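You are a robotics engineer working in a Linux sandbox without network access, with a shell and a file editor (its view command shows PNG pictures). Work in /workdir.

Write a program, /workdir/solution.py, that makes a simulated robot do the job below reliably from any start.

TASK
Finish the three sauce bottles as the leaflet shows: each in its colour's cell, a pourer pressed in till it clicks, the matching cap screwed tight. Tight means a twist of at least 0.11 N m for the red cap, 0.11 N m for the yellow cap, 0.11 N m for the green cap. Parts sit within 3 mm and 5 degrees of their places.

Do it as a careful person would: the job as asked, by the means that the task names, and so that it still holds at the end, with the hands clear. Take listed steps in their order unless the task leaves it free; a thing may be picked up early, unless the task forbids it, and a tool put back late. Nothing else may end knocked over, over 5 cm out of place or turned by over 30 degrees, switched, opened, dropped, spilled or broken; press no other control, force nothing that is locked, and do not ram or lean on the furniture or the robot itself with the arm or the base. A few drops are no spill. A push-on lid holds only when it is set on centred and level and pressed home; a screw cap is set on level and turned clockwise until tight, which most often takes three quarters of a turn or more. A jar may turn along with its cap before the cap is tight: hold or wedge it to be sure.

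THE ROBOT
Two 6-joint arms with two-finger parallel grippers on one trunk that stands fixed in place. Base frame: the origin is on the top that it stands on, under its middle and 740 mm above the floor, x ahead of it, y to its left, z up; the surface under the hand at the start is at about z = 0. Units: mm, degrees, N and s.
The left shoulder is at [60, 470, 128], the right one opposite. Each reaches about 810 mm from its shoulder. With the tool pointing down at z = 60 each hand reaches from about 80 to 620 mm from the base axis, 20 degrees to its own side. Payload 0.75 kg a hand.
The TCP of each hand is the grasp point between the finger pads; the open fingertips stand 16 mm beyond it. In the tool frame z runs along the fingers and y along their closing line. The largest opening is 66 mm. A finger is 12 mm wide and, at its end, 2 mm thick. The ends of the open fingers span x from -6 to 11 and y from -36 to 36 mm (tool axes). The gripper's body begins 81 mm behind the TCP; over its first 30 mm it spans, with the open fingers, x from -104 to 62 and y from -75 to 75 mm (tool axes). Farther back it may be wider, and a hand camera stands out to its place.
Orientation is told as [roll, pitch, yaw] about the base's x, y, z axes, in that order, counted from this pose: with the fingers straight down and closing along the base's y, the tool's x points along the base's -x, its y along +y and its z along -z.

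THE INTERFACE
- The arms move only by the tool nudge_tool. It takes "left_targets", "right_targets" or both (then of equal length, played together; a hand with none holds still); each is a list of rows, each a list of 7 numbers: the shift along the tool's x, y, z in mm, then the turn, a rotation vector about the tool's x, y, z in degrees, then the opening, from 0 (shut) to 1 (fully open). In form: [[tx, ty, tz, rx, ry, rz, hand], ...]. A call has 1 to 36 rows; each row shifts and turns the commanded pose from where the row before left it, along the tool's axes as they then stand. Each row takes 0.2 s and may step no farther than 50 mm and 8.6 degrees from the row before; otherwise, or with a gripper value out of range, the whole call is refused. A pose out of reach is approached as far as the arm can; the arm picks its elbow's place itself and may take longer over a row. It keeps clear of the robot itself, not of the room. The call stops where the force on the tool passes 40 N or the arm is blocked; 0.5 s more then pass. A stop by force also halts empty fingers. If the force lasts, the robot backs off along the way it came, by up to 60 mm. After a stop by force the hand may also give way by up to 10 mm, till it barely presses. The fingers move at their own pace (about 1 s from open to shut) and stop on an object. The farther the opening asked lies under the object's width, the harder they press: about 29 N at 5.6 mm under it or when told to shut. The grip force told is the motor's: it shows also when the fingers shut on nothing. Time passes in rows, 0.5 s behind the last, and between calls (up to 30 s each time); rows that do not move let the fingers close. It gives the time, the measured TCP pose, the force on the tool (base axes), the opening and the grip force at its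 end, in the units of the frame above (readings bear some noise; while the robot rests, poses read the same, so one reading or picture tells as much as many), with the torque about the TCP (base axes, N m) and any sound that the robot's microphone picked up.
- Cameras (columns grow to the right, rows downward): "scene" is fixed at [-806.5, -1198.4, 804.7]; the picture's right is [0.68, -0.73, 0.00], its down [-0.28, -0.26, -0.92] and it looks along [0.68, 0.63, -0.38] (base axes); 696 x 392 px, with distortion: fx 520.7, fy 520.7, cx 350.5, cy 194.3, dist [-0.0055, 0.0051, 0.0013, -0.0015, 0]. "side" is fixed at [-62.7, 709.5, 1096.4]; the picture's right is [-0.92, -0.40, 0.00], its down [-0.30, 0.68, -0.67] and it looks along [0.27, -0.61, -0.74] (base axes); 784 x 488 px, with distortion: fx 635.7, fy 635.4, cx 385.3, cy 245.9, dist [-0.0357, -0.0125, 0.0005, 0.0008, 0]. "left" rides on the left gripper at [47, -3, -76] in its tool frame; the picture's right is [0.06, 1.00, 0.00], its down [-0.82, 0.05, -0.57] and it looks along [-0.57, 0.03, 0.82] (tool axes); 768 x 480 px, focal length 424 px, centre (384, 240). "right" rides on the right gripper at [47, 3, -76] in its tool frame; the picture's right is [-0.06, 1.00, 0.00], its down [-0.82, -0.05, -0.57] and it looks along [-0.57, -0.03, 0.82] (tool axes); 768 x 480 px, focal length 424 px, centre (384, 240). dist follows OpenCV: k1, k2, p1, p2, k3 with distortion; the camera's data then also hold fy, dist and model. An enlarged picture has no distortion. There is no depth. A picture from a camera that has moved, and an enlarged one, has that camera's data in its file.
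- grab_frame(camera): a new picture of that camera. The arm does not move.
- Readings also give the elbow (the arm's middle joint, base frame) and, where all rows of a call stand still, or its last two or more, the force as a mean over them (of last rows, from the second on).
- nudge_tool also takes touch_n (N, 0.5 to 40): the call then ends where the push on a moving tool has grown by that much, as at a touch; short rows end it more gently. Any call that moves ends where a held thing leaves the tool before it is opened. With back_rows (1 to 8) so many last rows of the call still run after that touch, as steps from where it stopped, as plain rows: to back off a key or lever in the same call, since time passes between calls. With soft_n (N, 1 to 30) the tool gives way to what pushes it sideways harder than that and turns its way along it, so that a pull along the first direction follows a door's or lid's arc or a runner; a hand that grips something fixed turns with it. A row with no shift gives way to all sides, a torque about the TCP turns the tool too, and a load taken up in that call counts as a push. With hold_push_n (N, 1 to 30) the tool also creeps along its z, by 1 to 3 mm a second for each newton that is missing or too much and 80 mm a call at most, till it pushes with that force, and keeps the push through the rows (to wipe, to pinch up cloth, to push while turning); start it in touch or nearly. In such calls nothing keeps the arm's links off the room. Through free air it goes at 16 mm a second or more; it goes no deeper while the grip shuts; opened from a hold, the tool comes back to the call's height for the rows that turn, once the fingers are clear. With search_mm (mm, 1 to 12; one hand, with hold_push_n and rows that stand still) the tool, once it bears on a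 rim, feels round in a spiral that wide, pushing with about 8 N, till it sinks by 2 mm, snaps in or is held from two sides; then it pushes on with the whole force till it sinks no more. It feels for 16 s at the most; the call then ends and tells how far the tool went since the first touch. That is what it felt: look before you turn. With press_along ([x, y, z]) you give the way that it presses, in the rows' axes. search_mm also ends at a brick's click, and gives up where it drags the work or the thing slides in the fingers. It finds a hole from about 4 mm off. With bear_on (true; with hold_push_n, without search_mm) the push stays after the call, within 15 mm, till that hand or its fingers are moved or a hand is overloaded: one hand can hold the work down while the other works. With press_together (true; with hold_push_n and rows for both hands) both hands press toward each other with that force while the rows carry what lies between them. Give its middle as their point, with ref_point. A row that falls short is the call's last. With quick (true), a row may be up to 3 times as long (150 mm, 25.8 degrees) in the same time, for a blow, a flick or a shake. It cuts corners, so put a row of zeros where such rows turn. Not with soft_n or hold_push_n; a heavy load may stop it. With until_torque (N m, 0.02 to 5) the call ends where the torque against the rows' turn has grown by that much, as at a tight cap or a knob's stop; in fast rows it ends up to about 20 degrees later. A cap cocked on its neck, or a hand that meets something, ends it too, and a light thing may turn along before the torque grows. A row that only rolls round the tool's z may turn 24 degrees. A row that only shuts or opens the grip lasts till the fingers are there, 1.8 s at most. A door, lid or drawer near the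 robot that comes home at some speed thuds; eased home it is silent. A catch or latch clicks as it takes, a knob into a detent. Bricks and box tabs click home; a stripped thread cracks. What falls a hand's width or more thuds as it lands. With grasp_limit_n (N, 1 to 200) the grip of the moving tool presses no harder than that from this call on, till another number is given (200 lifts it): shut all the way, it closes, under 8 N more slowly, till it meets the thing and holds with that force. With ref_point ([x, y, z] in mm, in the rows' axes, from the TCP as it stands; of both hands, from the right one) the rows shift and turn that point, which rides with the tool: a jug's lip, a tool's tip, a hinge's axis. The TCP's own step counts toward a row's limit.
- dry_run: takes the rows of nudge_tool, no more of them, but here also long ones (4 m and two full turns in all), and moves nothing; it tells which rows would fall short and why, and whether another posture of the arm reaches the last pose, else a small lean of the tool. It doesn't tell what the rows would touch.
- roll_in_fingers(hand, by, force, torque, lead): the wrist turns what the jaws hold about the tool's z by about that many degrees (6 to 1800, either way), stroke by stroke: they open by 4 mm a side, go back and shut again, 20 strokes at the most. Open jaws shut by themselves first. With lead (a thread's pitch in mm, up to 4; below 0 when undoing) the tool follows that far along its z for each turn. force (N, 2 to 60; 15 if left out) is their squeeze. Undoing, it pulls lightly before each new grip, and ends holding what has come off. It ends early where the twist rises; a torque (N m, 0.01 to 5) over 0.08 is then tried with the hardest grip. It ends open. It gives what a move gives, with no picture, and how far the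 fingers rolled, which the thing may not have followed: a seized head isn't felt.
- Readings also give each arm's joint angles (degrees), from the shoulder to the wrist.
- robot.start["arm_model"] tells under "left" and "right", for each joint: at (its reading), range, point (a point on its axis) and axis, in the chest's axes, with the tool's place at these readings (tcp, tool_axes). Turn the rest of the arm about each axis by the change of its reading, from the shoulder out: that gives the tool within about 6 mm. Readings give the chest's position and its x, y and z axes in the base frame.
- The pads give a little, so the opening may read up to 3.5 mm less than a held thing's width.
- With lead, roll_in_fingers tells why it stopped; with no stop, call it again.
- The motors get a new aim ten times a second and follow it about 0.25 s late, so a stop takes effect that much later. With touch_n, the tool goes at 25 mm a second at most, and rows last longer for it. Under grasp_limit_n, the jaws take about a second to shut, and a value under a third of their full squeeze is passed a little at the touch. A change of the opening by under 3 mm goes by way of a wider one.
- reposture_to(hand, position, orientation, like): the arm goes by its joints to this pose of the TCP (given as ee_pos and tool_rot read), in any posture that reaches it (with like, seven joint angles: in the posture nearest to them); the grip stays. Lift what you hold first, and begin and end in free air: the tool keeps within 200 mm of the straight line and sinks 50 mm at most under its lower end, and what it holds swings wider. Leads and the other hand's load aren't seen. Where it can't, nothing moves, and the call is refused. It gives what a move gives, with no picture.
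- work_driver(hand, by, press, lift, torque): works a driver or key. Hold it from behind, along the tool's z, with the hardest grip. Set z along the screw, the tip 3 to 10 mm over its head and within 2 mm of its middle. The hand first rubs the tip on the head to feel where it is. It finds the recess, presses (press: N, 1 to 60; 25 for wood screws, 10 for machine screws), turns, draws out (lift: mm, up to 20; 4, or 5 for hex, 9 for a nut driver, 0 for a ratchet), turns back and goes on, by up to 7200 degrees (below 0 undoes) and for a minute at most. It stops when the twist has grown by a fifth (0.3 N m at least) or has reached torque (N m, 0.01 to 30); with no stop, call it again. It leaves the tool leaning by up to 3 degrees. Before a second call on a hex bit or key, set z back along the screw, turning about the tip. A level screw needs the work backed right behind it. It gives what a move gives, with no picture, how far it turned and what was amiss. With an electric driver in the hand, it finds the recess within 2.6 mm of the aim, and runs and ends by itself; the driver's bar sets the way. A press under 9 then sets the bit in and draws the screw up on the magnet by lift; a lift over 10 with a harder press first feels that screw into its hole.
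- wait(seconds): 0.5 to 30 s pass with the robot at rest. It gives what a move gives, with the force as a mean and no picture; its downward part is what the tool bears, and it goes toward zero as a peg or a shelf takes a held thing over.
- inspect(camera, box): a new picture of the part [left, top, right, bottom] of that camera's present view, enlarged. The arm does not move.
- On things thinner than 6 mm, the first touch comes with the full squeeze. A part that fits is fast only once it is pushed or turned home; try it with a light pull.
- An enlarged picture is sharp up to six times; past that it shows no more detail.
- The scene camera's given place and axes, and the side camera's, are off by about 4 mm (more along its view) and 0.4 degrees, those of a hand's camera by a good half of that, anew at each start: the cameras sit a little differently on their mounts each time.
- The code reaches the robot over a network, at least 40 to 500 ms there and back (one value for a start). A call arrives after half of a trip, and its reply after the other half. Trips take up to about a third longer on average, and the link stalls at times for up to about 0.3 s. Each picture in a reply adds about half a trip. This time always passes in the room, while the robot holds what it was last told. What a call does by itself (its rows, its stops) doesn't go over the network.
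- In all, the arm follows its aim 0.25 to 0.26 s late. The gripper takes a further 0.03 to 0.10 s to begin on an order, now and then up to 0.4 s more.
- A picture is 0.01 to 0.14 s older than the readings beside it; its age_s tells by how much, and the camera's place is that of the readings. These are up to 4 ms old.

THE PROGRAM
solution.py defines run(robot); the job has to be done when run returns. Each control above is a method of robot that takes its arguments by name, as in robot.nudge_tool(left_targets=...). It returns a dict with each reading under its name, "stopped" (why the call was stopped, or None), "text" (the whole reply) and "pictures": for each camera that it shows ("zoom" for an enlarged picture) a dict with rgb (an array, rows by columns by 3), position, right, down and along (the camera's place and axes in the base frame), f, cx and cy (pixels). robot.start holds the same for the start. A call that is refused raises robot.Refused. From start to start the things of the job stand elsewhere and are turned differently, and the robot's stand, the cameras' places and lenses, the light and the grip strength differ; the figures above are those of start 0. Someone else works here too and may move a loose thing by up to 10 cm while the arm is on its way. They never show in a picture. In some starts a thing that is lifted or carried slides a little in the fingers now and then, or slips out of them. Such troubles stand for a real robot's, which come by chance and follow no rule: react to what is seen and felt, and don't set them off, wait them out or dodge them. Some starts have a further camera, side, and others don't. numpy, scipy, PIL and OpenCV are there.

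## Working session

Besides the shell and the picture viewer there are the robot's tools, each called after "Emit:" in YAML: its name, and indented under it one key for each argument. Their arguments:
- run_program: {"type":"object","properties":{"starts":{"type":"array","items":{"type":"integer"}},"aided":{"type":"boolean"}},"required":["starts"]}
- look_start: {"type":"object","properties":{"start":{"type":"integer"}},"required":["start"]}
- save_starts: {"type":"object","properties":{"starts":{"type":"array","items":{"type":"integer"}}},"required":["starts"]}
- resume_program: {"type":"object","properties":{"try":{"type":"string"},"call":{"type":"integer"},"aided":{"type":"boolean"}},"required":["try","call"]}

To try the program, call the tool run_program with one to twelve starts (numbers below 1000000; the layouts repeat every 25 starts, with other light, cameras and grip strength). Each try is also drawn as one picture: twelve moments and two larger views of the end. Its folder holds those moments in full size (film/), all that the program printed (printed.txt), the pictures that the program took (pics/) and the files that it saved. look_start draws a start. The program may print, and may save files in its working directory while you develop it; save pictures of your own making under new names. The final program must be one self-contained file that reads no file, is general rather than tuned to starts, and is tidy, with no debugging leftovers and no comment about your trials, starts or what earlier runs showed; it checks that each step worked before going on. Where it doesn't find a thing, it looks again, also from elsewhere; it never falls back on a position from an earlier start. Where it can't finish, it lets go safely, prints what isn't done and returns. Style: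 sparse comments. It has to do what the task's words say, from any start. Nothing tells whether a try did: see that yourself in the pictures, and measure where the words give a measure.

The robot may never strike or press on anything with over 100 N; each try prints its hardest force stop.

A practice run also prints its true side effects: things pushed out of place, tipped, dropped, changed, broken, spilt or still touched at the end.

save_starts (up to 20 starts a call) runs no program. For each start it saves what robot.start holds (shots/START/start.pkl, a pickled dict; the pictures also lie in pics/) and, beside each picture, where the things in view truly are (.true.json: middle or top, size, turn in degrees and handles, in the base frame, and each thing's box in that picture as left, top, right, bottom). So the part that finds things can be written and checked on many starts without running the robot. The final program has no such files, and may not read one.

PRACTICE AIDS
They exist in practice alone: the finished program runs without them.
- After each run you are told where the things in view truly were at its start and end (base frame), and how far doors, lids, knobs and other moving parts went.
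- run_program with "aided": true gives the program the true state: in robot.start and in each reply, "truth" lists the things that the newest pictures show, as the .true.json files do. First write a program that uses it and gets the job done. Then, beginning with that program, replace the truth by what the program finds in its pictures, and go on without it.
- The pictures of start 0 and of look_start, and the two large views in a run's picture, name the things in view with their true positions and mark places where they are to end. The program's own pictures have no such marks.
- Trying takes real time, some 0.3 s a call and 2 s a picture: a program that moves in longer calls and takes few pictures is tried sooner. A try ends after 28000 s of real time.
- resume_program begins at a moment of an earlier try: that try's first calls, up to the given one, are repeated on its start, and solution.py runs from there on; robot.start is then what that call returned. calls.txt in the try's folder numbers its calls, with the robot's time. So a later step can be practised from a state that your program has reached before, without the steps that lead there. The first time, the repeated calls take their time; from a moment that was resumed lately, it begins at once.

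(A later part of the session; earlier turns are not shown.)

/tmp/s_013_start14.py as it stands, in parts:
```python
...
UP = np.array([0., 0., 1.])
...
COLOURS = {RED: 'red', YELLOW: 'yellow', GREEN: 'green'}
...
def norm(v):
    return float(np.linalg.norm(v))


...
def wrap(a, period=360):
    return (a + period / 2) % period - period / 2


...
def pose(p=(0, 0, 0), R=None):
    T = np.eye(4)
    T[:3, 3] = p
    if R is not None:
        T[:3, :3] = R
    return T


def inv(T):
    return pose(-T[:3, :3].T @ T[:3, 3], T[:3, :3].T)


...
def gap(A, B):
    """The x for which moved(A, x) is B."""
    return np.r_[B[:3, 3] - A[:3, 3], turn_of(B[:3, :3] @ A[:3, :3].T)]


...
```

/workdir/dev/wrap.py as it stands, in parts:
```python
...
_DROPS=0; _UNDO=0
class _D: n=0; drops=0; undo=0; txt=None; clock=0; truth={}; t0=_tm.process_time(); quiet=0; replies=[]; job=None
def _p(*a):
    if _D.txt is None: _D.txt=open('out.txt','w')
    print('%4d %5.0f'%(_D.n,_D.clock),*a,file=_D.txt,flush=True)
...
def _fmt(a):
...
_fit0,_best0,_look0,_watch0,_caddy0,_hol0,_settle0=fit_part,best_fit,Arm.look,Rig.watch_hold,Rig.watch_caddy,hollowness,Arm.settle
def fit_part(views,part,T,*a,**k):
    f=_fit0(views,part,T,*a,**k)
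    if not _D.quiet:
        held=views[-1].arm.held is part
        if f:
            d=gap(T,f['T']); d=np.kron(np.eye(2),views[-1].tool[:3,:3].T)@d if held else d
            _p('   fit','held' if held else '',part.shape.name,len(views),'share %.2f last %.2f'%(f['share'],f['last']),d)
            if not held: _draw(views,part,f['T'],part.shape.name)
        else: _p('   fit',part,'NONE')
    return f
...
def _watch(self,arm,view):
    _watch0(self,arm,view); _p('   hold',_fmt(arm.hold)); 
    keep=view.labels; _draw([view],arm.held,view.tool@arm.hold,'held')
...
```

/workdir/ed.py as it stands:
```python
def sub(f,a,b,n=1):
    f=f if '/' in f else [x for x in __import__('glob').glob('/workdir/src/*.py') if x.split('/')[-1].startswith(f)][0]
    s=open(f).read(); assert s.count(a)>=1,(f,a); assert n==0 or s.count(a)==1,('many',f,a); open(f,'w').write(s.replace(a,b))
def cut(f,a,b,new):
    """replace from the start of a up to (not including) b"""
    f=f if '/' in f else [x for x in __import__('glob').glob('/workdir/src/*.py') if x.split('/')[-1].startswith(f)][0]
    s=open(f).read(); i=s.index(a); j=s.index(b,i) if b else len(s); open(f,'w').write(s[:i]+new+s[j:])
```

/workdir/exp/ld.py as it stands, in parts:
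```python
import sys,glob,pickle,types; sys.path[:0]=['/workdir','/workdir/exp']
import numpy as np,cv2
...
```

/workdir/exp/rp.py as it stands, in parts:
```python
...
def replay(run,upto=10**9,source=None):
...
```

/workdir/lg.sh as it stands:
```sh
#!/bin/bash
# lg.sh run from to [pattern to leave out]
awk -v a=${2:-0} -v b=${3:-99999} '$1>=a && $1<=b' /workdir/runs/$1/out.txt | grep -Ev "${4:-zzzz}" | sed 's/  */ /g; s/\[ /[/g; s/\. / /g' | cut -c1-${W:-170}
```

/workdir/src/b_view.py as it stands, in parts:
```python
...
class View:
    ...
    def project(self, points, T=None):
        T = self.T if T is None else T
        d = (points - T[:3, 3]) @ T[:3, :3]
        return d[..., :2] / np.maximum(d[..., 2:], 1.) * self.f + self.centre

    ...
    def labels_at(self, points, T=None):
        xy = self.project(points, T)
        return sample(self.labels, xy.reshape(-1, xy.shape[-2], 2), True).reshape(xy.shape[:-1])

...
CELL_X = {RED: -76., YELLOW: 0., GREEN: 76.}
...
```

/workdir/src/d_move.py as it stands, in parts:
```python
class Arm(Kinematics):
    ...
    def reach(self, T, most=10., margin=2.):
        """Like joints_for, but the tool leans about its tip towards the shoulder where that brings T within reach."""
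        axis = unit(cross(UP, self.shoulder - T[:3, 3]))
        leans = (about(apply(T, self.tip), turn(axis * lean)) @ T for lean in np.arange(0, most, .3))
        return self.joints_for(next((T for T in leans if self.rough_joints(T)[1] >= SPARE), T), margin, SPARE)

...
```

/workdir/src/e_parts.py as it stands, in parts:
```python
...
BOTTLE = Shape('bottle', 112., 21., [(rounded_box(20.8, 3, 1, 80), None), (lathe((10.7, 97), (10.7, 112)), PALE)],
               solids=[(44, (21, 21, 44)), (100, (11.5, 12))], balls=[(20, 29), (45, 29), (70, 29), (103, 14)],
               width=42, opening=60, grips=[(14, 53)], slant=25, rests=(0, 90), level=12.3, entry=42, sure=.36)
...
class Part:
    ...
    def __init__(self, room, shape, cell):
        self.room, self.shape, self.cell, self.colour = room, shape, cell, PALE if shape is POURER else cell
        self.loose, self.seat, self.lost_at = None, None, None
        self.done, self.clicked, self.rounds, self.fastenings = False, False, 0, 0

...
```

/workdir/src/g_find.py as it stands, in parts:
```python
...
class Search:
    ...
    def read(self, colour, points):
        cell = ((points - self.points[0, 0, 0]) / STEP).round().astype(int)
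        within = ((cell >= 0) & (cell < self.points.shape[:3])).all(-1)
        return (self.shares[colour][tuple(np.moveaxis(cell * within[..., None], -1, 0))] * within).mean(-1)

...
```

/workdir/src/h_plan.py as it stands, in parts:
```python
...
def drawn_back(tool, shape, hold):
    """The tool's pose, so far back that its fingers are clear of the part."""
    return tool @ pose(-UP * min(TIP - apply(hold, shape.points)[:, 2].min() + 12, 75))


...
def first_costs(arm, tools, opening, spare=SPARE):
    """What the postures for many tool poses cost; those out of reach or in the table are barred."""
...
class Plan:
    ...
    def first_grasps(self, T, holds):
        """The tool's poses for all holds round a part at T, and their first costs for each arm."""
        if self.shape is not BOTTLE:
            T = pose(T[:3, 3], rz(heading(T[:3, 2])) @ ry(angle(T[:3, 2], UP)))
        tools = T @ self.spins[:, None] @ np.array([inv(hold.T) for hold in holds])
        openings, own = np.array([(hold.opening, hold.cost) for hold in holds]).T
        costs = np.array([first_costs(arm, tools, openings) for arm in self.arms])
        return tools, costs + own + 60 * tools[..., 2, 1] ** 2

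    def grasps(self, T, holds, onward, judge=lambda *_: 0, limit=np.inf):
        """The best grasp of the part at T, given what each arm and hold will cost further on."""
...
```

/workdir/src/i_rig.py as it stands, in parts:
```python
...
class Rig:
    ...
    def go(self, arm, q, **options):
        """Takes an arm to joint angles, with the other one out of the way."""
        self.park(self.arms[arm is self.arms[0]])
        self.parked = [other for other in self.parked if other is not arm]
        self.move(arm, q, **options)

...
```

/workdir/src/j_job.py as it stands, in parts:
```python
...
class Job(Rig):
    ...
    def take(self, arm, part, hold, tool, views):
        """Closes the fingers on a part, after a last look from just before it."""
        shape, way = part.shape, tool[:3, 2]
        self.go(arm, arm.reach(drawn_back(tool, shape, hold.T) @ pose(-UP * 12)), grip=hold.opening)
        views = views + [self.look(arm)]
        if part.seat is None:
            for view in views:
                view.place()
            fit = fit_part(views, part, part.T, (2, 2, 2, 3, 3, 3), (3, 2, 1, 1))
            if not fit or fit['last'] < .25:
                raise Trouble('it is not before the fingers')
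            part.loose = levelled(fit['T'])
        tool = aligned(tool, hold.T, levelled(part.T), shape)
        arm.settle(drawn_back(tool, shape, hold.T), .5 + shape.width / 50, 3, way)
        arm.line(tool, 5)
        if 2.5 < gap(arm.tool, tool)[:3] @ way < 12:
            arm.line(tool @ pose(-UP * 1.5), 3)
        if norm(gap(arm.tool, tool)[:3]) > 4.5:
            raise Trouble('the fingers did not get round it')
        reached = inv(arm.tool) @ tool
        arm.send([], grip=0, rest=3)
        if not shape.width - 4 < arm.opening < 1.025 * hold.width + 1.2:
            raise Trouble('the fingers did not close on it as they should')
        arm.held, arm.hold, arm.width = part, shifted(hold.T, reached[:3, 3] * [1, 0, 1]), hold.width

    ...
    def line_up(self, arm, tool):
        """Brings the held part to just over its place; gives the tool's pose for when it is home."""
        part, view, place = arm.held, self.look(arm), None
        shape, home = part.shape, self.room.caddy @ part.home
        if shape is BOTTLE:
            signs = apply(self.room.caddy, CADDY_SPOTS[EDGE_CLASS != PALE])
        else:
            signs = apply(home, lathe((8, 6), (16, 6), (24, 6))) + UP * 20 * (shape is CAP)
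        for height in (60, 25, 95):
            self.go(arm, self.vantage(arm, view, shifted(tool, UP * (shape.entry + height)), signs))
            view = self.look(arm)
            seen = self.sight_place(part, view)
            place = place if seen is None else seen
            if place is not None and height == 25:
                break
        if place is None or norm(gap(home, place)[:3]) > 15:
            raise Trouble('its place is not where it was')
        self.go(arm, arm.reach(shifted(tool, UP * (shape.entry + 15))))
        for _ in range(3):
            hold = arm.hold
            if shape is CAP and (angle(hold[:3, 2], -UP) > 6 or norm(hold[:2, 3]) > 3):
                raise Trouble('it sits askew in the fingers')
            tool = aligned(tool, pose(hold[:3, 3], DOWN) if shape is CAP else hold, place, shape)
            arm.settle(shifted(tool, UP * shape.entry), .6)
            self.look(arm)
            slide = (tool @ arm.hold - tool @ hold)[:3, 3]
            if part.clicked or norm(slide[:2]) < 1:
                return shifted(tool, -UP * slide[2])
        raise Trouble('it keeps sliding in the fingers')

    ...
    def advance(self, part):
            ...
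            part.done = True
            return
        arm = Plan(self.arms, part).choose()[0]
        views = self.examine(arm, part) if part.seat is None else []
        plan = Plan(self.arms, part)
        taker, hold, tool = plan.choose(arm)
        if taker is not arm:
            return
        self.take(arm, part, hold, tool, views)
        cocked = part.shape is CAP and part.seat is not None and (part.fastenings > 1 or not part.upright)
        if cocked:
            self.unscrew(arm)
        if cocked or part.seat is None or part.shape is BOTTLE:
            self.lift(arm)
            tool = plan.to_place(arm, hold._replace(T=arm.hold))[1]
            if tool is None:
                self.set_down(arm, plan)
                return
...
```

```bash
cd /workdir && python3 - <<'E'
from ed import *
sub('/workdir/dev/wrap.py',"""    _watch0(self,arm,view); _p('   hold',_fmt(arm.hold)); ""","""    h=arm.hold; _D.quiet+=1; _D.fits=[]; _watch0(self,arm,view); _D.quiet-=1; _p('   hold',_fmt(arm.hold),'share %.2f'%max(_D.fits+[0]),gap(h,arm.hold)); """)
sub('/workdir/dev/wrap.py',"""    f=_fit0(views,part,T,*a,**k)
""","""    f=_fit0(views,part,T,*a,**k)
    if f: _D.fits.append(f['share'])
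""")
sub('/workdir/dev/wrap.py',"class _D: n=0;","class _D: fits=[]; n=0;")
E
W=170 ./lg.sh 015_start19 113 260 'fit held' | head -150
```

```text
 113 238 hold T[-11.9 0.7 69.7] z[24 -1 -97.]
 114 247 truth green sauce bottle [342.0, -46.0, 171.0] -105.0 3
 114 247  l 17 [341.8 -46.6 180.3] g 41.5 F [-2.6 7.4 -2.1] tz -0.06 q6 132.0
 115 247 hold T[-11.8 0.8 69.5] z[24 -1 -97.]
 116 252 truth green sauce bottle [315.0, -47.0, 133.0] -104.0 1
 116 252  l 3 [315.8 -48.4 141.9] g 41.5 F [15.8 -25.8 2.5] tz -0.02 q6 133.8
 117 252 hold T[-11.9 0.6 69.3] z[24 -0 -97.]
 118 258 truth green sauce bottle [347.0, -33.0, 210.0] -105.0 5
 118 258  l 4 [347.2 -32.9 218.8] g 41.5 F [4.8 -9.5 -5.2] tz 0.06 q6 130.7
 119 258 hold T[-10.5 0.5 69 ] z[23 -0 -97.]
 119 258 ! line_up TROUBLE its place is not where it was
 119 258 ! enter TROUBLE its place is not where it was
 119 258 ! advance TROUBLE its place is not where it was
 119 258 > free_hands gbottle[337 197 65.] t0
 120 260 truth green sauce bottle [347.0, -31.0, 215.0] -105.0 5
 120 260  l 2 [346.6 -31.7 223.8] g 41.5 F [-0.3 1.7 -3.8] tz -0.04 q6 131.3
 121 263 truth green sauce bottle [344.0, -27.0, 249.0] -105.0 10
 121 263  l 8 [342.9 -26.7 258.6] g 41.5 F [0.9 -2.4 -8.5] tz 0.02 q6 130.6
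 121 263 > set_down left 
 122 268 truth green sauce bottle [116.0, 71.0, 88.0] 151.0 3
 122 268  l 20 [121.2 63.3 97.3] g 41.5 F [-1.4 -1.6 2.7] tz -0.01 q6 43.3
 123 268 hold T[-11.1 0.1 68.8] z[23 0 -97.]
 123 268 caddy left local [0.2 -0.5 -0.1 0 0.1 0 ]
 124 271 truth green sauce bottle [117.0, 72.0, 61.0] 151.0 1
 124 271  l 5 [122.4 65.3 69.7] g 41.5 F [0.2 -1.4 3.6] tz -0.06 q6 42.4
 125 273 truth green sauce bottle [117.0, 71.0, 56.0] 151.0 1
 125 273  l 7 [122.7 64 65.1] g 41.5 F [3.4 -4 16.9] tz -0.07 q6 42.0
 125 273 > let_go left
 126 274  l 2 [122.3 64 65.2] g 41.5 F [0.9 -4.3 -5.4] tz 0.03 q6 42.8
 127 276  l 2 [122.6 64.1 65.5] g 59.5 F [1.7 -7.4 -3.8] tz -0.02 q6 42.8
 128 279  l 12 [133.7 55.4 140 ] g 59.5 F [-0.5 -1.9 -7 ] tz 0.02 q6 43.3
 128 279 > advance gbottle[111 68 56.] t0
 128 279 < choose [right hold(slant 0 w 42 [3.5 0 68.7]) T[112.6 71.4 68.7] z[-0 -0 -100.]] 
 128 279 > examine right gbottle[111 68 56.] t0
 129 282  l 13 [230.8 440.7 280 ] g 65.4 F [6.7 -3.7 5.3] tz 0.01 q6 9.6
 130 286  r 15 [118.7 31.8 187.2] g 66.0 F [-3.7 -17.1 -4.5] tz 0.13 q6 49.0
 131 286 caddy right local [0.5 -0.1 -0.3 -0 0 0 ]
 132 293  r 26 [173.5 60.4 200.3] g 66.0 F [-5.2 -17.2 -7.1] tz -0.12 q6 -135.4
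 134 297  r 18 [156 27 195.3] g 66.0 F [-6.9 -20.7 -7.6] tz -0.12 q6 -13.1
 135 297 caddy right local [0.4 0.3 -0 -0 -0 0 ]
 135 297 best bottle ('0.47', array([2.1, -0.5, -0.4, -0.7, -0.3, 0.1]), 'T[113 67.9 -0.4] z[-1 1 100.]')
 135 297 < examine [v131 v133 v135] 
 135 297 < choose [right hold(slant 0 w 42 [3.5 0 68.7]) T[114.3 71.8 68.2] z[1 -1 -100.]] 
 135 297 > take right gbottle[113 69 56.] t0 hold(slant 0 w 42 [3.5 0 68.7]) T[114.3 71.8 68.2] z[1 -1 -100.] [v131 v133 v135]
 136 300  r 6 [110.8 84.6 147.1] g 60.2 F [-1.8 -27.9 -7.5] tz 0.05 q6 20.9
 137 300 caddy right local [0.4 -0.1 -0.2 0 0 0 ]
 137 300 fit bottle 4 share 0.48 last 0.46 [0.3 -0.7 -0.1 -0.1 0.2 0.1]
 138 303  r 7 [112.9 81.2 136.5] g 60.2 F [0.8 3.3 4.8] tz -0.01 q6 20.7
 138 303 settle 1 [0.9 -0.4 -0.4 -0.5 0.2 -0.1]
 139 306  r 15 [112.7 79.1 58.9] g 60.2 F [1.1 12.1 3.1] tz 0.0 q6 20.9
 139 306 ! take TROUBLE the fingers did not get round it
 139 306 ! advance TROUBLE the fingers did not get round it
 139 306 > free_hands gbottle[113 67 56.] t0
 140 308  r 2 [114.1 77.6 57.6] g 60.2 F [-0.9 -20 -1.1] tz 0.01 q6 21.0
 141 309  r 2 [114.1 77.8 57.2] g 66.0 F [-1 -21.9 -2 ] tz 0.03 q6 21.0
 142 311  r 7 [112.5 79.1 88.7] g 66.0 F [0.5 -2.9 -7.8] tz 0.03 q6 21.1
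 142 311 > advance gbottle[113 67 56.] t0
 142 311 < choose [right hold(slant 0 w 42 [3.5 0 68.7]) T[115 70.3 68.2] z[0 -0 -100.]] 
 142 311 > examine right gbottle[113 67 56.] t0
 143 314  r 10 [121.5 26.1 206.5] g 66.0 F [5.4 19.6 5.2] tz 0.14 q6 47.7
 144 314 caddy right local [0.5 0.2 -0.1 -0 -0.1 0 ]
 145 320  r 26 [177.4 58 197.5] g 66.0 F [-6.6 -17.9 -5.1] tz 0.02 q6 -135.2
 147 323  r 6 [156.1 60.4 209.8] g 66.0 F [6.3 19.2 5.1] tz 0.09 q6 -167.3
 148 323 best bottle ('0.49', array([-1 , -0.4, -0.3, -1.2, 0 , 0.5]), 'T[112.3 66.8 -0.8] z[0 2 100.]')
 148 323 < examine [v144 v146 v148] 
 148 323 < choose [right hold(slant 0 w 42 [3.5 0 68.7]) T[114 71.4 67.8] z[-0 -2 -100.]] 
 148 323 > take right gbottle[112 68 55.] t1 hold(slant 0 w 42 [3.5 0 68.7]) T[114 71.4 67.8] z[-0 -2 -100.] [v144 v146 v148]
 149 330  r 27 [111.5 85.9 143.3] g 60.1 F [-1.4 -22.8 -6 ] tz 0.04 q6 19.5
 150 330 fit bottle 4 share 0.50 last 0.52 [0.6 0 0 0 0.1 -0.3]
 151 333  r 7 [112.3 80.2 137.7] g 60.1 F [2.1 3.8 6 ] tz 0.02 q6 20.6
 151 333 settle 1 [0.6 -1 1 0.3 -0.2 -0.2]
 152 336  r 15 [111.4 80.3 65.7] g 60.1 F [-1.2 4.2 5.5] tz 0.0 q6 20.7
 153 338  r 3 [111.4 80.5 64.5] g 41.3 F [-1.8 -7.5 4.1] tz -0.04 q6 20.7
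 153 338 > lift right
 154 340 truth green sauce bottle [119.0, 70.0, 80.0] 151.0 1
 154 340  r 7 [111.1 79.8 88 ] g 41.3 F [0.7 -0.4 -11.3] tz 0.03 q6 20.7
 155 340 hold T[3 0.1 65.4] z[-0 -0 -100.]
 155 340 < lift v155 
 155 340 > enter right T[321.6 -61.8 77.7] z[0 0 -100.]
 155 340 > line_up right T[321.6 -61.8 77.7] z[0 0 -100.]
 156 340 hold T[1.8 -0 65.7] z[1 -0 -100.]
 157 347 truth green sauce bottle [317.0, -87.0, 171.0] 165.0 1
 157 347  r 14 [312.7 -77.6 181.4] g 41.3 F [11.5 17.2 2.4] tz -0.05 q6 -20.6
 158 347 hold T[0.9 -0.3 66.4] z[1 0 -100.]
 159 350 truth green sauce bottle [291.0, -70.0, 133.0] 166.0 1
 159 350  r 3 [286.4 -60.7 142.8] g 41.3 F [1.1 2 3.4] tz 0.03 q6 -16.9
 160 350 hold T[0.8 -0.2 66.4] z[1 0 -100.]
 161 354 truth green sauce bottle [352.0, -95.0, 203.0] 165.0 0
 161 354  r 4 [348.7 -86.1 213.2] g 41.3 F [-11.8 -15.6 -9.9] tz -0.03 q6 -24.4
 162 354 hold T[0.9 -0.1 66.5] z[1 -0 -100.]
 162 354 caddy right local [-0 -1 1.9 0.2 0.6 0.5]
 162 354 < sight_place T[320.6 -64.9 13.3] z[1 -0 100.] 
 163 357 truth green sauce bottle [326.0, -56.0, 125.0] 165.0 0
 163 357  r 4 [322.3 -47.3 135 ] g 41.3 F [2.4 1.5 3.7] tz 0.03 q6 -19.7
 164 359 truth green sauce bottle [328.0, -62.0, 110.0] 166.0 1
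 164 359  r 7 [324.4 -52.5 120.1] g 41.3 F [2.4 2.2 3.1] tz 0.07 q6 -21.0
 165 361  r 7 [323 -53.1 119.7] g 41.3 F [-4.4 -7 -1.2] tz 0.04 q6 -20.8
 166 363  r 7 [324.3 -52.1 121 ] g 41.3 F [1.8 2.3 4 ] tz 0.04 q6 -20.8
 167 365  r 7 [322.9 -52 121 ] g 41.3 F [-0.5 -1.5 0.7] tz 0.02 q6 -20.8
 168 367  r 7 [324 -52.6 121 ] g 41.3 F [1.7 2.3 2.2] tz 0.08 q6 -20.9
 168 367 settle 5 [0.2 -0.5 0.3 0.1 -0.1 0.1]
 169 367 hold T[0.9 -0.1 66.5] z[1 -0 -100.]
 169 367 < line_up T[321.5 -63.6 79.8] z[-1 -1 -100.] cpu 8
 170 371 truth green sauce bottle [327.0, -61.0, 92.0] 166.0 1
 170 371  r 11 [323.7 -51.6 102.5] g 41.3 F [3.3 2.8 3.2] tz 0.0 q6 -20.7
 170 371 < lower 23.69 
 170 371 < enter T[321.5 -63.6 79.8] z[-1 -1 -100.] cpu 8
 170 371 > fasten right T[321.5 -63.6 79.8] z[-1 -1 -100.]
 171 374 truth green sauce bottle [328.0, -61.0, 69.0] 165.0 1
 171 374  r 10 [324 -52 78.3] g 41.3 F [-0.2 -0.3 5.7] tz -0.04 q6 -20.5
 171 374 < lower -0.41 
 171 374 > let_go right
 172 375  r 2 [324.5 -52.2 78.6] g 41.3 F [7.9 10.9 -2.1] tz -0.04 q6 -20.8
 173 376  r 2 [323.7 -51.9 78.8] g 59.4 F [3.7 5.3 -3.2] tz 0.06 q6 -20.8
 174 380  r 13 [325.7 -51.5 155.7] g 59.4 F [-0.4 0.4 -7.6] tz -0.02 q6 -21.0
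 174 380 < fasten True 
 174 380 > find_seat right gbottle[321 -65 68.] t0
 175 381  r 3 [323.3 -90.8 216 ] g 65.5 F [7.5 11.9 2 ] tz -0.03 q6 -34.4
 176 381 caddy right local [0.4 -0.1 0.2 -0 0 -0 ]
 177 386  r 21 [304 -19.4 215.5] g 65.5 F [-2.9 -7.3 -1.4] tz 0.03 q6 121.4
 178 386 caddy right added [0.2 -0.3 -0.1 -0.1 -0.1 0 ]
 179 389  r 7 [362.2 -49 212.6] g 65.5 F [-17.5 -17.2 -9.6] tz -0.12 q6 137.1
 180 389 caddy right local [0.1 0.1 0.5 0.1 0.1 0 ]
 180 389 fit bottle 3 share 0.34 last 0.16 [-0.6 -1.2 0 -0.3 -0.1 0.3]
 180 389 fit bottle 3 share 0.34 last 0.14 [0.5 -1 -5.4 -0.1 -0.8 0.3]
 180 389 fit bottle 3 share 0.26 last 0.13 [4.4 -2.4 -9.7 -1 -3.4 -0.6]
 180 389 < find_seat True 
 180 389 < next_part ybottle[414 32 22.] t89 
 180 389 > finish ybottle[414 32 22.] t89
 180 389 > advance ybottle[414 32 22.] t89
 180 389 < choose [left hold(slant 97 w 42 [71.9 0 -7.3]) T[410.7 16.2 24 ] z[-1 -13 -99.]] 
 180 389 > examine left ybottle[414 32 22.] t89
 181 396  r 15 [237.7 -431.1 280.4] g 65.5 F [7.3 2.6 7.4] tz 0.01 q6 8.5
 182 400  l 13 [369.7 33.2 160.8] g 65.4 F [-7.2 12.9 -1.8] tz 0.03 q6 123.3
 184 404  l 18 [427.7 105.2 156.6] g 65.4 F [-18.2 12.6 -6.5] tz 0.13 q6 -13.3
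 185 404 caddy left local [-0.2 -0.3 0.2 0 0 0.1]
 186 407  l 8 [366.5 67.3 170.2] g 65.4 F [9.2 -16.3 2.1] tz 0.18 q6 -19.2
 187 407 best bottle ('0.76', array([-0.5, 0.1, -0.9, 0.5, 0.9, 0 ]), 'T[423.9 87.2 20.8] z[-19 -98 -0.]')
 187 407 < examine [v183 v185 v187] 
 187 407 < choose [left hold(slant 97 w 42 [71.9 0 -7.3]) T[410.2 16.3 22.8] z[-2 -13 -99.]] 
 187 407 > take left ybottle[413 32 21.] t90 hold(slant 97 w 42 [71.9 0 -7.3]) T[410.2 16.3 22.8] z[-2 -13 -99.] [v183 v185 v187]
 188 411  l 6 [419.4 25 85 ] g 59.6 F [-14.9 16.4 -3.1] tz 0.01 q6 -54.0
 189 411 fit bottle 4 share 0.76 last 0.73 [0.1 -0.2 0 -0.1 0 -0 ]
 190 414  l 7 [418 24.8 73.3] g 59.6 F [1.9 -2.6 5.4] tz 0.03 q6 -54.1
 190 414 settle 1 [0 1.1 -1.7 -0 -0 0.1]
 191 417  l 11 [414.5 16.2 20.1] g 59.6 F [-1.9 2.7 3.3] tz 0.04 q6 -54.5
 192 418  l 3 [414.4 16.4 16.9] g 41.7 F [9 -11.4 8.9] tz 0.02 q6 -54.5
 192 418 > lift left
 193 421 truth yellow sauce bottle [418.0, 38.0, 64.0] 168.0 90
 193 421  l 10 [414.3 17 59.6] g 41.7 F [1 -1.8 -10.7] tz -0.02 q6 -53.8
```

```bash
cd /workdir && grep -c 'truth.*caddy' runs/01[345]*/out.txt | grep -v ':1$'; grep 'NEW PLACE' runs/01[345]*/out.txt | awk '$2>60' | cut -c1-150; cat > /tmp/g1.py <<'E'
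import sys; sys.path.insert(0,'/workdir/exp')
from rp import *
M,job,views=replay('015_start19',165)
import pickle
for n in (115,117,119,158,160,162):
    v=views[n]; cam=M.inv(job.room.caddy)@v.T
    out=[]
    for col,x in M.CELL_X.items():
        for y in (-34.5,34.5):
            P=np.array([[x,y,46.6],[x+25,y,46]])
            xy=v.project(P,cam); 
            if (v.labels_at(P,cam)!=M.HIDDEN).all(): out.append((M.COLOURS[col][0],*[tuple(int(a) for a in v.rgb[int(p[1]),int(p[0])]) for p in xy]))
    print(n,out)
E
OMP_NUM_THREADS=1 python3 /tmp/g1.py 2>&1 | tail -8
```

```text
runs/014_start12/out.txt:2
bottle of the green cell: its place is not where it was
bottle of the green cell: the fingers did not get round it
115 [('r', (255, 174, 164), (255, 255, 255)), ('r', (255, 241, 235), (254, 255, 255)), ('y', (255, 255, 220), (255, 255, 255)), ('g', (203, 255, 156), (255, 253, 226))]
117 [('r', (255, 175, 163), (255, 255, 255)), ('y', (255, 254, 241), (255, 255, 255)), ('g', (155, 242, 122), (252, 230, 197))]
119 [('r', (255, 183, 173), (255, 254, 255)), ('r', (254, 206, 198), (255, 255, 255)), ('y', (254, 255, 223), (254, 255, 252)), ('g', (177, 242, 136), (255, 249, 217))]
158 [('r', (239, 174, 162), (239, 223, 196)), ('r', (231, 155, 130), (244, 226, 198)), ('y', (245, 219, 114), (226, 194, 160))]
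160 [('r', (235, 173, 162), (237, 218, 192)), ('y', (241, 203, 91), (179, 151, 124)), ('g', (29, 85, 22), (142, 115, 88))]
162 [('r', (255, 192, 180), (255, 252, 227)), ('y', (254, 239, 130), (249, 216, 178)), ('y', (255, 238, 110), (254, 221, 184)), ('g', (113, 180, 81), (216, 181, 148))]
```

```bash
cd /workdir && python3 - <<'E'
import glob,re,numpy as np
R=[]
for f in sorted(glob.glob('runs/01[345]*/out.txt')):
    L=open(f).read().split('\n'); inl=False
    for l in L:
        if '> line_up' in l: inl=True
        if '< line_up' in l or '!  line_up' in l: inl=False
        if '> finish' in l: kind=l.split()[4][1:4]
        if inl and 'caddy' in l and 'local' in l:
            R.append((kind,*[float(x) for x in re.search(r'\[(.*)\]',l).group(1).split()]))
for k in ('bot','pou','cap'):
    A=np.array([r[1:] for r in R if r[0]==k]); d=np.hypot(A[:,0],A[:,1])
    print(k,len(A),np.percentile(d,[50,90,99,100]).round(2),np.percentile(abs(A[:,2]),[50,90,99,100]).round(2))
E
grep -h 'truth.*caddy' runs/014_start12/out.txt; W=170 ./lg.sh 015_start19 193 260 'fit held|truth|    \. ' | head -50
```

```text
bot 177 [0.28 0.54 1.01 1.33] [0.1  0.5  0.95 1.9 ]
pou 180 [0.22 0.45 0.64 0.67] [0.2  0.4  0.74 1.  ]
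cap 176 [0.32 0.71 1.03 2.52] [0.2 0.4 0.9 1.7]
   0     0       truth marble caddy [380.0, -111.0, 23.0] -76.0 0
  41    74       truth linen caddy [430.0, -80.0, -200.0] -90.0 0
 194 421 hold T[72.2 0.9 -9.8] z[-99 -1 13.]
 194 421 < lift v194 
 194 421 > set_down left 
 196 426 hold T[72.1 1.2 -9.9] z[-99 -2 13.]
 198 430 > let_go left
 201 436 > advance ybottle[420 289 21.] t89
 201 436 < choose [left hold(slant 52 w 42 [55.8 0 41.8]) T[431.9 282.3 20.1] z[-52 31 -79.]] 
 201 436 > examine left ybottle[420 289 21.] t89
 207 446 best bottle ('0.75', array([-0.7, -0.4, 0.1, -0.2, 0.1, -0 ]), 'T[371.4 317.7 21 ] z[86 -51 0.]')
 207 446 < examine [v203 v205 v207] 
 207 446 < choose [left hold(slant 52 w 42 [55.8 0 41.8]) T[431.3 281.9 20.3] z[-52 31 -79.]] 
 207 446 > take left ybottle[419 289 21.] t89 hold(slant 52 w 42 [55.8 0 41.8]) T[431.3 281.9 20.3] z[-52 31 -79.] [v203 v205 v207]
 207 446 ! take TROUBLE no clear way
 207 446 ! advance TROUBLE no clear way
 207 446 > free_hands ybottle[419 289 21.] t89
 210 452 > advance ybottle[419 289 21.] t89
 210 452 < choose [left hold(slant 52 w 42 [55.8 0 41.8]) T[431.3 281.9 20.3] z[-52 31 -79.]] 
 210 452 > examine left ybottle[419 289 21.] t89
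 216 460 best bottle ('0.69', array([0.1, 0.6, 0.3, 0.3, 0.1, -0.1]), 'T[371.5 318.3 21.3] z[86 -51 -0.]')
 216 460 < examine [v212 v214 v216] 
 216 460 < choose [left hold(slant 52 w 42 [55.8 0 41.8]) T[431.3 282.4 20.3] z[-52 31 -79.]] 
 216 460 > take left ybottle[420 289 21.] t90 hold(slant 52 w 42 [55.8 0 41.8]) T[431.3 282.4 20.3] z[-52 31 -79.] [v212 v214 v216]
 216 460 ! take TROUBLE no clear way
 216 460 ! advance TROUBLE no clear way
 216 460 > free_hands ybottle[420 289 21.] t90
 219 465 > advance ybottle[420 289 21.] t90
 219 465 < choose [left hold(slant 52 w 42 [55.8 0 41.8]) T[431.3 282.4 20.3] z[-52 31 -79.]] 
 219 465 > examine left ybottle[420 289 21.] t90
 225 475 best bottle ('0.67', array([-0 , -0.3, -0.3, -0.1, -0.2, -0 ]), 'T[371.5 318 21 ] z[86 -52 0.]')
 225 475 < examine [v221 v223 v225] 
 225 475 < choose [left hold(slant 52 w 42 [55.8 0 41.8]) T[431.3 282 20.3] z[-52 31 -79.]] 
 225 475 > take left ybottle[419 289 21.] t89 hold(slant 52 w 42 [55.8 0 41.8]) T[431.3 282 20.3] z[-52 31 -79.] [v221 v223 v225]
 225 475 ! take TROUBLE no clear way
 225 475 ! advance TROUBLE no clear way
 225 475 > free_hands ybottle[419 289 21.] t89
 228 480 < next_part ybottle[419 289 21.] t89 
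 228 480 > finish ybottle[419 289 21.] t89
 228 480 > survey
 237 498 caddy right local [-0.1 0.3 -0.1 -0.1 0.1 0.1]
 239 502 caddy right added [-0 0.2 -0.1 0 -0 0 ]
 241 505 caddy right added [0.5 0.1 -0 -0.1 -0 0.1]
 243 508 caddy right added [0 -0.3 -0.3 0 0 -0 ]
 245 511 caddy right local [-0.1 0.2 0.2 0.1 0.1 -0 ]
 247 519 caddy right added [-0.2 0.2 -0 -0 -0 -0 ]
 258 538 caddy left local [0.1 0.3 0.1 -0 -0 -0 ]
```

```bash
cd /workdir && python3 - <<'E'
from ed import *
sub('e',"""        self.loose, self.seat, self.lost_at = None, None, None
""","""        self.loose, self.seat, self.lost_at, self.misses = None, None, None, []
""")
sub('h',"""        costs = np.array([first_costs(arm, tools, openings) for arm in self.arms])
""","""        costs = np.array([first_costs(arm, tools, openings) for arm in self.arms])
        for arm, tool in self.part.misses:
            costs[self.arms.index(arm)] += 50 * (abs(tools - tool) < [.3, .3, .3, 20]).all((-2, -1))
""")
sub('j',"""        self.go(arm, arm.reach(drawn_back(tool, shape, hold.T) @ pose(-UP * 12)), grip=hold.opening)
""","""        qs = [arm.reach(drawn_back(tool, shape, hold.T) @ pose(-UP * back)) for back in (12, 6, 0)]
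        self.go(arm, next((q for q in qs if q is not None), None), grip=hold.opening)
""")
sub('j',"""        self.take(arm, part, hold, tool, views)
        cocked""","""        part.misses.append((arm, tool))
        self.take(arm, part, hold, tool, views)
        part.misses.pop()
        cocked""")
sub('j',"""        if place is None or norm(gap(home, place)[:3]) > 15:
""","""        if place is None and shape is BOTTLE:  # glare can wash out the caddy's marks from right above
            place = self.room.caddy @ part.home
        if place is None or norm(gap(home, place)[:3]) > 15:
""")
E
grep -n 'TROUBLE' runs/015_start16/out.txt | grep -v advance; grep -n 'TROUBLE' runs/015_start23/out.txt | grep -v advance;  grep -n 'TROUBLE' runs/015_start11/out.txt | grep -v advance
```

```text
805: 256   680 !  take TROUBLE the fingers did not close on it as they should
828: 271   734 !  take TROUBLE the fingers did not close on it as they should
853: 287   792 !  take TROUBLE the fingers did not close on it as they should
862: 290   797 !  choose TROUBLE no way to take it
869: 293   809 !  choose TROUBLE no way to take it
876: 296   821 !  choose TROUBLE no way to take it
982: 287   596 !  take TROUBLE the fingers did not close on it as they should
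1007: 304   642 !  take TROUBLE the fingers did not close on it as they should
1031: 320   687 !  take TROUBLE the fingers did not close on it as they should
1093: 373   806 !  take TROUBLE the fingers did not close on it as they should
468: 142   360 !  take TROUBLE no clear way
```

```bash
cd /workdir && W=190 ./lg.sh 015_start16 236 400 'fit held|caddy (left|right)|    \. .* (1[0-9]|2[0-9]) \[' | awk '$1<=259 || ($1>=287 && $1<=297) || $1>=330' | head -110
```

```text
 236 614  r 3 [250.9 -242.2 22.4] g 22.9 F [-2.8 -2.7 4.9] tz 0.05 q6 -159.8
 236 614 > lift right
 237 616 truth white pourer [264.0, -243.0, 41.0] 109
 237 616  r 6 [251.4 -242.6 55.2] g 22.9 F [-0.1 0.9 -10.4] tz 0.17 q6 -169.2
 238 616 hold T[3.1 12 13.5] z[1 -100 -0.]
 238 616 < lift v238 
 238 616 > set_down right 
 239 623 truth white pourer [263.0, -320.0, 38.0] 70
 240 623 hold T[3.1 12.1 13.3] z[1 -100 -0.]
 241 626 truth white pourer [266.0, -320.0, 16.0] 69
 241 626  r 4 [256.7 -309.8 27.8] g 22.9 F [0.1 2.4 6.2] tz -0.14 q6 17.2
 242 628 truth white pourer [266.0, -319.0, 11.0] 69
 242 628  r 7 [256.5 -308.7 22.4] g 22.9 F [-2 2.5 20.3] tz -0.19 q6 19.1
 242 628 > let_go right
 243 630 truth white pourer [268.0, -317.0, 11.0] 69
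 243 630  r 2 [257.8 -306.4 22.8] g 22.9 F [4.8 6.1 1.9] tz -0.1 q6 19.2
 244 631  r 2 [257.1 -305.6 22.3] g 36.5 F [3.3 7.3 -2.6] tz -0.05 q6 19.0
 245 633  r 5 [248.7 -301.7 47.2] g 36.5 F [1.1 -0.6 -10.2] tz 0.14 q6 17.1
 245 633 > advance rpourer[261 -318 11.] t68
 245 633 < choose [right hold(slant 37 w 13 [-8.5 0 25.3]) T[268.8 -322.9 24.4] z[-45 26 -86.]] cpu 8
 245 633 > examine right rpourer[261 -318 11.] t68
 246 645  r 9 [216.4 -324.7 152.5] g 65.9 F [0.3 2.1 -8.4] tz 0.03 q6 34.7
 251 655 best pourer ('0.77', array([-0.5, 0.5, 0 , -35 , 27.1, -26.9]), 'T[250.7 -312.1 7.2] z[71 -62 34.]')
 251 655 < examine [v247 v249 v251] 
 251 655 < choose [right hold(slant 45 w 13 [-10.4 0 23.6]) T[265.3 -325 24.1] z[-32 28 -91.]] cpu 9
 251 655 > take right rpourer[259 -320 11.] t70 hold(slant 45 w 13 [-10.4 0 23.6]) T[265.3 -325 24.1] z[-32 28 -91.] [v247 v249 v251]
 253 672 fit pourer 4 share 0.67 last 0.45 [0.1 0.1 0.8 0.6 1.1 -0.4]
 254 676  r 7 [279.4 -330.5 44.5] g 26.9 F [2.5 -1.2 6.1] tz 0.15 q6 -135.4
 254 676 settle 1 [-0.7 0.1 -0.9 0.1 -0.2 -0 ]
 255 678  r 5 [272 -324 23.3] g 26.9 F [3.2 -0.9 6.6] tz 0.18 q6 -136.7
 256 680 truth white pourer [264.0, -321.0, 12.0] 69
 256 680  r 3 [271.4 -323.2 22.5] g 19.3 F [2.4 -0.2 4.2] tz 0.06 q6 -136.7
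 256 680 ! take TROUBLE the fingers did not close on it as they should
 256 680 ! advance TROUBLE the fingers did not close on it as they should
 256 680 > free_hands rpourer[259 -320 12.] t71
 257 681  r 2 [271.1 -322.9 22.6] g 19.3 F [1.1 0.7 -0.5] tz 0.0 q6 -136.5
 258 682  r 2 [270.6 -322.6 22.6] g 27.3 F [4.2 1 -2.1] tz 0.0 q6 -136.5
 259 685  r 7 [281.8 -335.4 58.1] g 27.3 F [-1.2 1.2 -9.4] tz -0.12 q6 -135.0
 259 685 > advance rpourer[259 -320 12.] t71
 259 685 < choose [right hold(slant 45 w 13 [-10.4 0 23.6]) T[265.6 -325.2 24.5] z[-33 29 -90.]] cpu 8
 259 685 > examine right rpourer[259 -320 12.] t71
 287 792 truth white pourer [262.0, -319.0, 11.0] 69
 287 792  r 3 [268.9 -321.6 23 ] g 19.4 F [2 0 5.2] tz 0.12 q6 -134.8
 287 792 ! take TROUBLE the fingers did not close on it as they should
 287 792 ! advance TROUBLE the fingers did not close on it as they should
 287 792 > free_hands rpourer[257 -318 11.] t70
 288 793  r 2 [268.4 -321.2 23.5] g 19.4 F [4.1 1.8 -3.2] tz 0.0 q6 -134.5
 289 794  r 2 [267.6 -321.1 23.5] g 27.4 F [5.9 1.9 -3.3] tz -0.14 q6 -134.5
 290 797  r 7 [278.9 -332.2 60.6] g 27.4 F [-1 0.7 -9.2] tz -0.13 q6 -132.8
 290 797 < next_part ypourer[175 -235 10.] t172 
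 290 797 > finish ypourer[175 -235 10.] t172
 290 797 > advance ypourer[175 -235 10.] t172
 290 797 ! choose TROUBLE no way to take it
 290 797 ! advance TROUBLE no way to take it
 290 797 > free_hands ypourer[175 -235 10.] t172
 291 805  r 2 [279.5 -331.2 62.6] g 27.4 F [5.8 0.8 -0.8] tz -0.09 q6 -132.4
 292 807  r 2 [278.8 -331.4 62.6] g 35.2 F [7.9 0.4 -0.4] tz 0.06 q6 -132.4
 293 809  r 7 [289.1 -344.1 97 ] g 35.2 F [-0.3 0.9 -8.5] tz -0.13 q6 -131.7
 293 809 > advance ypourer[175 -235 10.] t172
 293 809 ! choose TROUBLE no way to take it
 293 809 ! advance TROUBLE no way to take it
 293 809 > free_hands ypourer[175 -235 10.] t172
 294 817  r 2 [288.9 -344.1 98.1] g 35.2 F [6.8 2 0.4] tz -0.03 q6 -131.5
 295 818  r 2 [288.3 -343.7 98.3] g 43.2 F [1.9 1.3 -1.2] tz -0.06 q6 -131.5
 296 821  r 7 [299.5 -355.6 132.3] g 43.2 F [0.2 1.4 -8.7] tz -0.16 q6 -130.7
 296 821 > advance ypourer[175 -235 10.] t172
 296 821 ! choose TROUBLE no way to take it
 296 821 ! advance TROUBLE no way to take it
 296 821 > free_hands ypourer[175 -235 10.] t172
 297 829  r 2 [297.7 -355.5 132.4] g 43.2 F [7.7 0.1 3.1] tz 0.18 q6 -130.5
 337 922 > find rcap
 337 922 < find T[374.1 -306.7 0.8] z[-1 1 100.] 
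 337 922 > find ycap
 337 922 < find T[193.1 -99.9 0.9] z[-1 1 100.] 
 337 922 > find gcap
 337 922 < find T[251.7 -172.3 10.6] z[-1 1 100.] 
 337 922 > find rpourer
 337 922 < find T[246.9 -310.1 7.2] z[68 -64 36.] 
 337 922 > find ypourer
 337 922 < find T[174.4 -235 0.8] z[3 -0 100.] 
 337 922 > advance rpourer[255 -318 12.] t69
 337 922 < choose [right hold(slant 45 w 13 [-10.4 0 23.6]) T[260.9 -323.2 24.6] z[-30 28 -91.]] cpu 15
 337 922 > examine right rpourer[255 -318 12.] t69
 340 954  r 8 [221.8 -370.6 152.6] g 66.0 F [9.1 2 3.3] tz 0.11 q6 -1.3
 343 959 best pourer ('0.71', array([0.3, -0.2, 0.3, 2 , -0.9, 1.2]), 'T[247.3 -310.3 7.6] z[69 -64 35.]')
 343 959 < examine [v339 v341 v343] 
 343 959 < choose [right hold(slant 45 w 13 [-10.4 0 23.6]) T[261.4 -323.4 24.7] z[-31 28 -91.]] cpu 17
 343 959 > take right rpourer[256 -318 12.] t69 hold(slant 45 w 13 [-10.4 0 23.6]) T[261.4 -323.4 24.7] z[-31 28 -91.] [v339 v341 v343]
 344 980  r 6 [276.2 -331.7 60.3] g 27.1 F [11.7 3.2 -3.1] tz 0.12 q6 -131.7
 345 980 fit pourer 4 share 0.63 last 0.45 [0.3 -0.1 -0 0.5 0.4 -0.2]
 346 983  r 7 [275.5 -327.9 44.1] g 27.1 F [2.4 -0.3 5.4] tz 0.13 q6 -133.3
 346 983 settle 1 [-0.1 1 -1.7 0 -0.1 0.2]
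 347 985  r 5 [268.4 -321.9 25.8] g 27.1 F [2.1 -0.2 6.1] tz 0.16 q6 -134.4
 348 988  r 3 [267.9 -321.8 25.1] g 12.3 F [1.2 -0.6 6.3] tz 0.1 q6 -134.4
 348 988 > lift right
 349 990 truth white pourer [261.0, -319.0, 40.0] 69
 349 990  r 7 [268.4 -321.6 55.4] g 12.3 F [-1.1 1.5 -9.2] tz -0.16 q6 -131.1
 350 990 truth white pourer [286.0, 122.0, 127.0] 0
 350 990 fit pourer of the red cell NONE
 350 990 hold T[-9.7 -0 25.2] z[71 -0 -71.]
 350 990 < lift v350 
 350 990 > set_down right 
 351 996 truth white pourer [222.0, -322.0, 40.0] 3
 352 996 truth white pourer [180.0, -236.0, 12.0] 0
 352 996 fit pourer of the red cell NONE
 352 996 hold T[-9.7 -0 25.2] z[71 -0 -71.]
 353 998 truth white pourer [223.0, -322.0, 17.0] 3
 353 998  r 4 [228.9 -310.2 29.8] g 12.3 F [3.2 1.9 5 ] tz 0.01 q6 7.2
 354 1000 truth white pourer [222.0, -322.0, 12.0] 3
 354 1000  r 7 [228.4 -310.2 24.9] g 12.3 F [1 0 17.] tz 0.08 q6 7.2
```

```bash
cd /workdir && W=190 ./lg.sh 015_start23 270 400 'fit held|caddy (left|right)' | grep -E 'choose|TROUBLE|truth|best| g (1|2|0|[3-9]\.)|set_down' | awk '$1<=400' | head -70
```

```text
 270 548  r 2 [481.8 -381.2 26.5] g 11.9 F [7 2.6 -0.4] tz 0.02 q6 19.6
 271 550  r 2 [481.4 -381.4 26.4] g 26.0 F [2.3 -1.7 -2.6] tz -0.01 q6 19.5
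 272 551  r 5 [472.3 -381.3 52.6] g 26.0 F [14.2 3.1 -4.8] tz 0.07 q6 19.3
 272 551 < choose [right hold(slant 30 w 13 [13.4 0 26.8]) T[487.8 -389.1 19.1] z[-62 -0 -78.]] cpu 8
 278 569 best pourer ('0.80', array([-1.5, 0.5, 1.7, -0.9, 1.3, 0.7]), 'T[459.1 -388.8 8.1] z[94 3 34.]')
 278 569 < choose [right hold(slant 37 w 13 [15.6 0 25.5]) T[486 -388.1 21.3] z[-54 -1 -84.]] cpu 8
 279 582  r 19 [503.3 -379.5 47.1] g 26.9 F [-25.4 -3.5 -1.4] tz -0.05 q6 6.0
 281 584  r 7 [500.4 -381.3 39.8] g 26.9 F [7.1 0.8 3.7] tz 0.02 q6 5.6
 282 586  r 7 [498 -380.7 39.9] g 26.9 F [0.8 -0.3 4 ] tz 0.03 q6 6.1
 283 588  r 7 [498.2 -380.4 39.5] g 26.9 F [-5.5 -0.6 2 ] tz 0.01 q6 6.2
 284 590  r 7 [498.7 -382.4 42.3] g 26.9 F [7.3 -0.4 5.2] tz 0.08 q6 5.9
 285 592  r 7 [499.4 -380.6 40.5] g 26.9 F [5.5 0.6 5.2] tz 0.02 q6 5.9
 286 594  r 5 [485.7 -382.5 17.4] g 26.9 F [24.2 4.6 -2.9] tz -0.04 q6 5.5
 287 596  r 3 [485 -382.2 17.8] g 19.4 F [18.4 2.9 -0.7] tz 0.0 q6 5.8
 287 596 ! take TROUBLE the fingers did not close on it as they should
 287 596 ! advance TROUBLE the fingers did not close on it as they should
 288 596  r 2 [485 -382 18.] g 19.4 F [3.6 0.5 1.1] tz 0.02 q6 5.8
 289 598  r 2 [485.1 -382 18 ] g 27.3 F [2.9 0.9 -0.4] tz 0.06 q6 5.8
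 290 600  r 7 [506 -379.8 50.5] g 27.3 F [-25.7 -4 -1.1] tz -0.02 q6 6.5
 290 600 < choose [right hold(slant 30 w 13 [13.4 0 26.8]) T[486.8 -388.2 20.5] z[-64 -1 -77.]] cpu 7
 296 616 best pourer ('0.69', array([-0.7, -0.6, -0.1, 1.5, 0.9, 0.5]), 'T[458.8 -389.4 8.3] z[94 2 34.]')
 296 616 < choose [right hold(slant 37 w 13 [15.6 0 25.5]) T[485.8 -388.9 21.2] z[-54 -1 -84.]] cpu 8
 297 630  r 19 [506.4 -381.5 50 ] g 27.1 F [8.2 0.5 4.9] tz 0.02 q6 6.0
 299 633  r 7 [496.6 -381.8 40 ] g 27.1 F [-8.5 -1.9 2.7] tz 0.03 q6 6.2
 300 635  r 7 [499.3 -382.9 41.4] g 27.1 F [-4.6 -1.6 2.4] tz -0.01 q6 6.2
 301 637  r 7 [500.5 -380.9 41.9] g 27.1 F [5.1 0 4.9] tz 0.06 q6 6.1
 302 639  r 7 [498.7 -382.4 41.1] g 27.1 F [4.6 0.3 5.1] tz 0.05 q6 6.0
 303 641  r 5 [483.8 -382.8 17.8] g 27.1 F [24.1 4.3 -3.2] tz 0.06 q6 6.0
 304 642  r 3 [483.3 -382.6 17.3] g 19.6 F [22.8 3.2 -0.6] tz 0.05 q6 6.0
 304 642 ! take TROUBLE the fingers did not close on it as they should
 304 642 ! advance TROUBLE the fingers did not close on it as they should
 305 643  r 2 [483.4 -382.6 17.4] g 19.6 F [-3.1 -0.8 0.4] tz 0.04 q6 6.0
 306 644  r 2 [483.5 -382.6 17.5] g 27.6 F [-2 -0.4 -0.5] tz -0.01 q6 6.0
 307 646  r 7 [504.3 -380.9 50.6] g 27.6 F [-25.3 -3.3 -1.6] tz 0.01 q6 6.7
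 307 646 < choose [right hold(slant 30 w 13 [13.4 0 26.8]) T[486.4 -389 20.9] z[-63 -1 -77.]] cpu 8
 313 664 best pourer ('0.69', array([0.1, 0.1, -0.6, -2 , 0.5, -0.6]), 'T[459.2 -389.4 7.9] z[94 2 35.]')
 313 664 < choose [right hold(slant 30 w 13 [13.4 0 26.8]) T[486.6 -388.9 20 ] z[-64 -1 -77.]] cpu 8
 314 678  r 19 [509.9 -379.2 48 ] g 26.8 F [-6.8 -1.2 2.7] tz 0.03 q6 6.8
 316 680  r 7 [501.2 -383.6 34.8] g 26.8 F [8.9 0.2 3.9] tz 0.07 q6 6.9
 317 682  r 7 [501.9 -380.9 39.4] g 26.8 F [7.3 0.6 4.9] tz 0.01 q6 6.6
 318 684  r 7 [502 -381.7 37.8] g 26.8 F [7.7 1.2 4.3] tz -0.02 q6 6.7
 319 686  r 5 [485 -382 15.2] g 26.8 F [26.8 4.1 -3.8] tz -0.02 q6 6.2
 320 687  r 3 [484.8 -382.1 15.5] g 19.4 F [19.8 3.8 0.2] tz 0.04 q6 6.2
 320 687 ! take TROUBLE the fingers did not close on it as they should
 320 687 ! advance TROUBLE the fingers did not close on it as they should
 321 688  r 2 [486.3 -381.4 16.9] g 19.4 F [-19 -3.8 0.4] tz 0.03 q6 6.3
 322 690  r 2 [486.5 -381.6 16.9] g 27.0 F [-3 -0.8 0.7] tz 0.0 q6 6.3
 323 692  r 7 [511.2 -379.1 44.9] g 27.0 F [-31.7 -4.4 -0.3] tz 0.0 q6 7.5
 361 760 < choose [right hold(slant 30 w 13 [13.4 0 26.8]) T[486.8 -387.7 21.8] z[-62 -2 -78.]] cpu 7
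 367 784 best pourer ('0.74', array([0.2, 0 , -0.9, 1.2, -0.5, 0.5]), 'T[459.9 -388.4 8.2] z[93 2 38.]')
 367 784 < choose [right hold(slant 30 w 13 [13.4 0 26.8]) T[486.9 -387.7 21.2] z[-61 -2 -79.]] cpu 7
 368 798  r 26 [506.9 -379.9 45.6] g 26.8 F [-26.6 -4.8 0.9] tz 0.06 q6 6.0
 370 800  r 7 [502.9 -381.1 38.1] g 26.8 F [0.2 0 4 ] tz 0.01 q6 6.5
 371 802  r 7 [502.6 -381.2 38.5] g 26.8 F [-0.8 -1.1 3 ] tz -0.02 q6 6.3
 372 804  r 5 [485.6 -381.4 18.4] g 26.8 F [26 3.8 -3.7] tz 0.01 q6 6.2
 373 806  r 3 [485.6 -381.2 18.9] g 19.1 F [25.3 3.6 0.6] tz 0.01 q6 6.2
 373 806 ! take TROUBLE the fingers did not close on it as they should
 373 806 ! advance TROUBLE the fingers did not close on it as they should
 374 807 truth white pourer [470.0, -380.0, 11.0] 68
 374 807  r 2 [483.6 -379.4 17.5] g 19.1 F [17.9 1.8 7.8] tz 0.04 q6 6.1
 375 809  r 2 [483.9 -379.4 16.9] g 27.0 F [14.8 2.3 0.9] tz 0.03 q6 6.1
 376 811  r 7 [506 -377.5 39.7] g 27.0 F [-30 -4.1 -0.4] tz -0.02 q6 6.6
 376 811 < choose [right hold(slant 30 w 13 [13.4 0 26.8]) T[487.1 -388 21.5] z[-62 -1 -79.]] cpu 6
 382 825 best pourer ('0.81', array([-2.4, 2.5, -0.9, 3.9, 0.7, 1.7]), 'T[457.6 -386 7.8] z[93 2 36.]')
 382 825 < choose [right hold(slant 30 w 13 [13.4 0 26.8]) T[484.8 -385.4 20.3] z[-63 -1 -78.]] cpu 7
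 383 836  r 8 [502 -374.5 38.6] g 26.9 F [-29.8 -4.5 -0.2] tz -0.04 q6 7.8
 385 838  r 7 [502.9 -378.4 39.3] g 26.9 F [6.1 0.5 4.8] tz 0.01 q6 6.6
 386 840  r 7 [499.8 -377.7 36.2] g 26.9 F [9 1.1 3.9] tz 0.03 q6 7.1
 387 842  r 7 [499.9 -379.1 36.5] g 26.9 F [-1.9 -0.7 3.1] tz -0.02 q6 6.6
 388 844  r 5 [486 -379.4 19.3] g 26.9 F [26.7 4.2 -3.8] tz 0.03 q6 6.5
```

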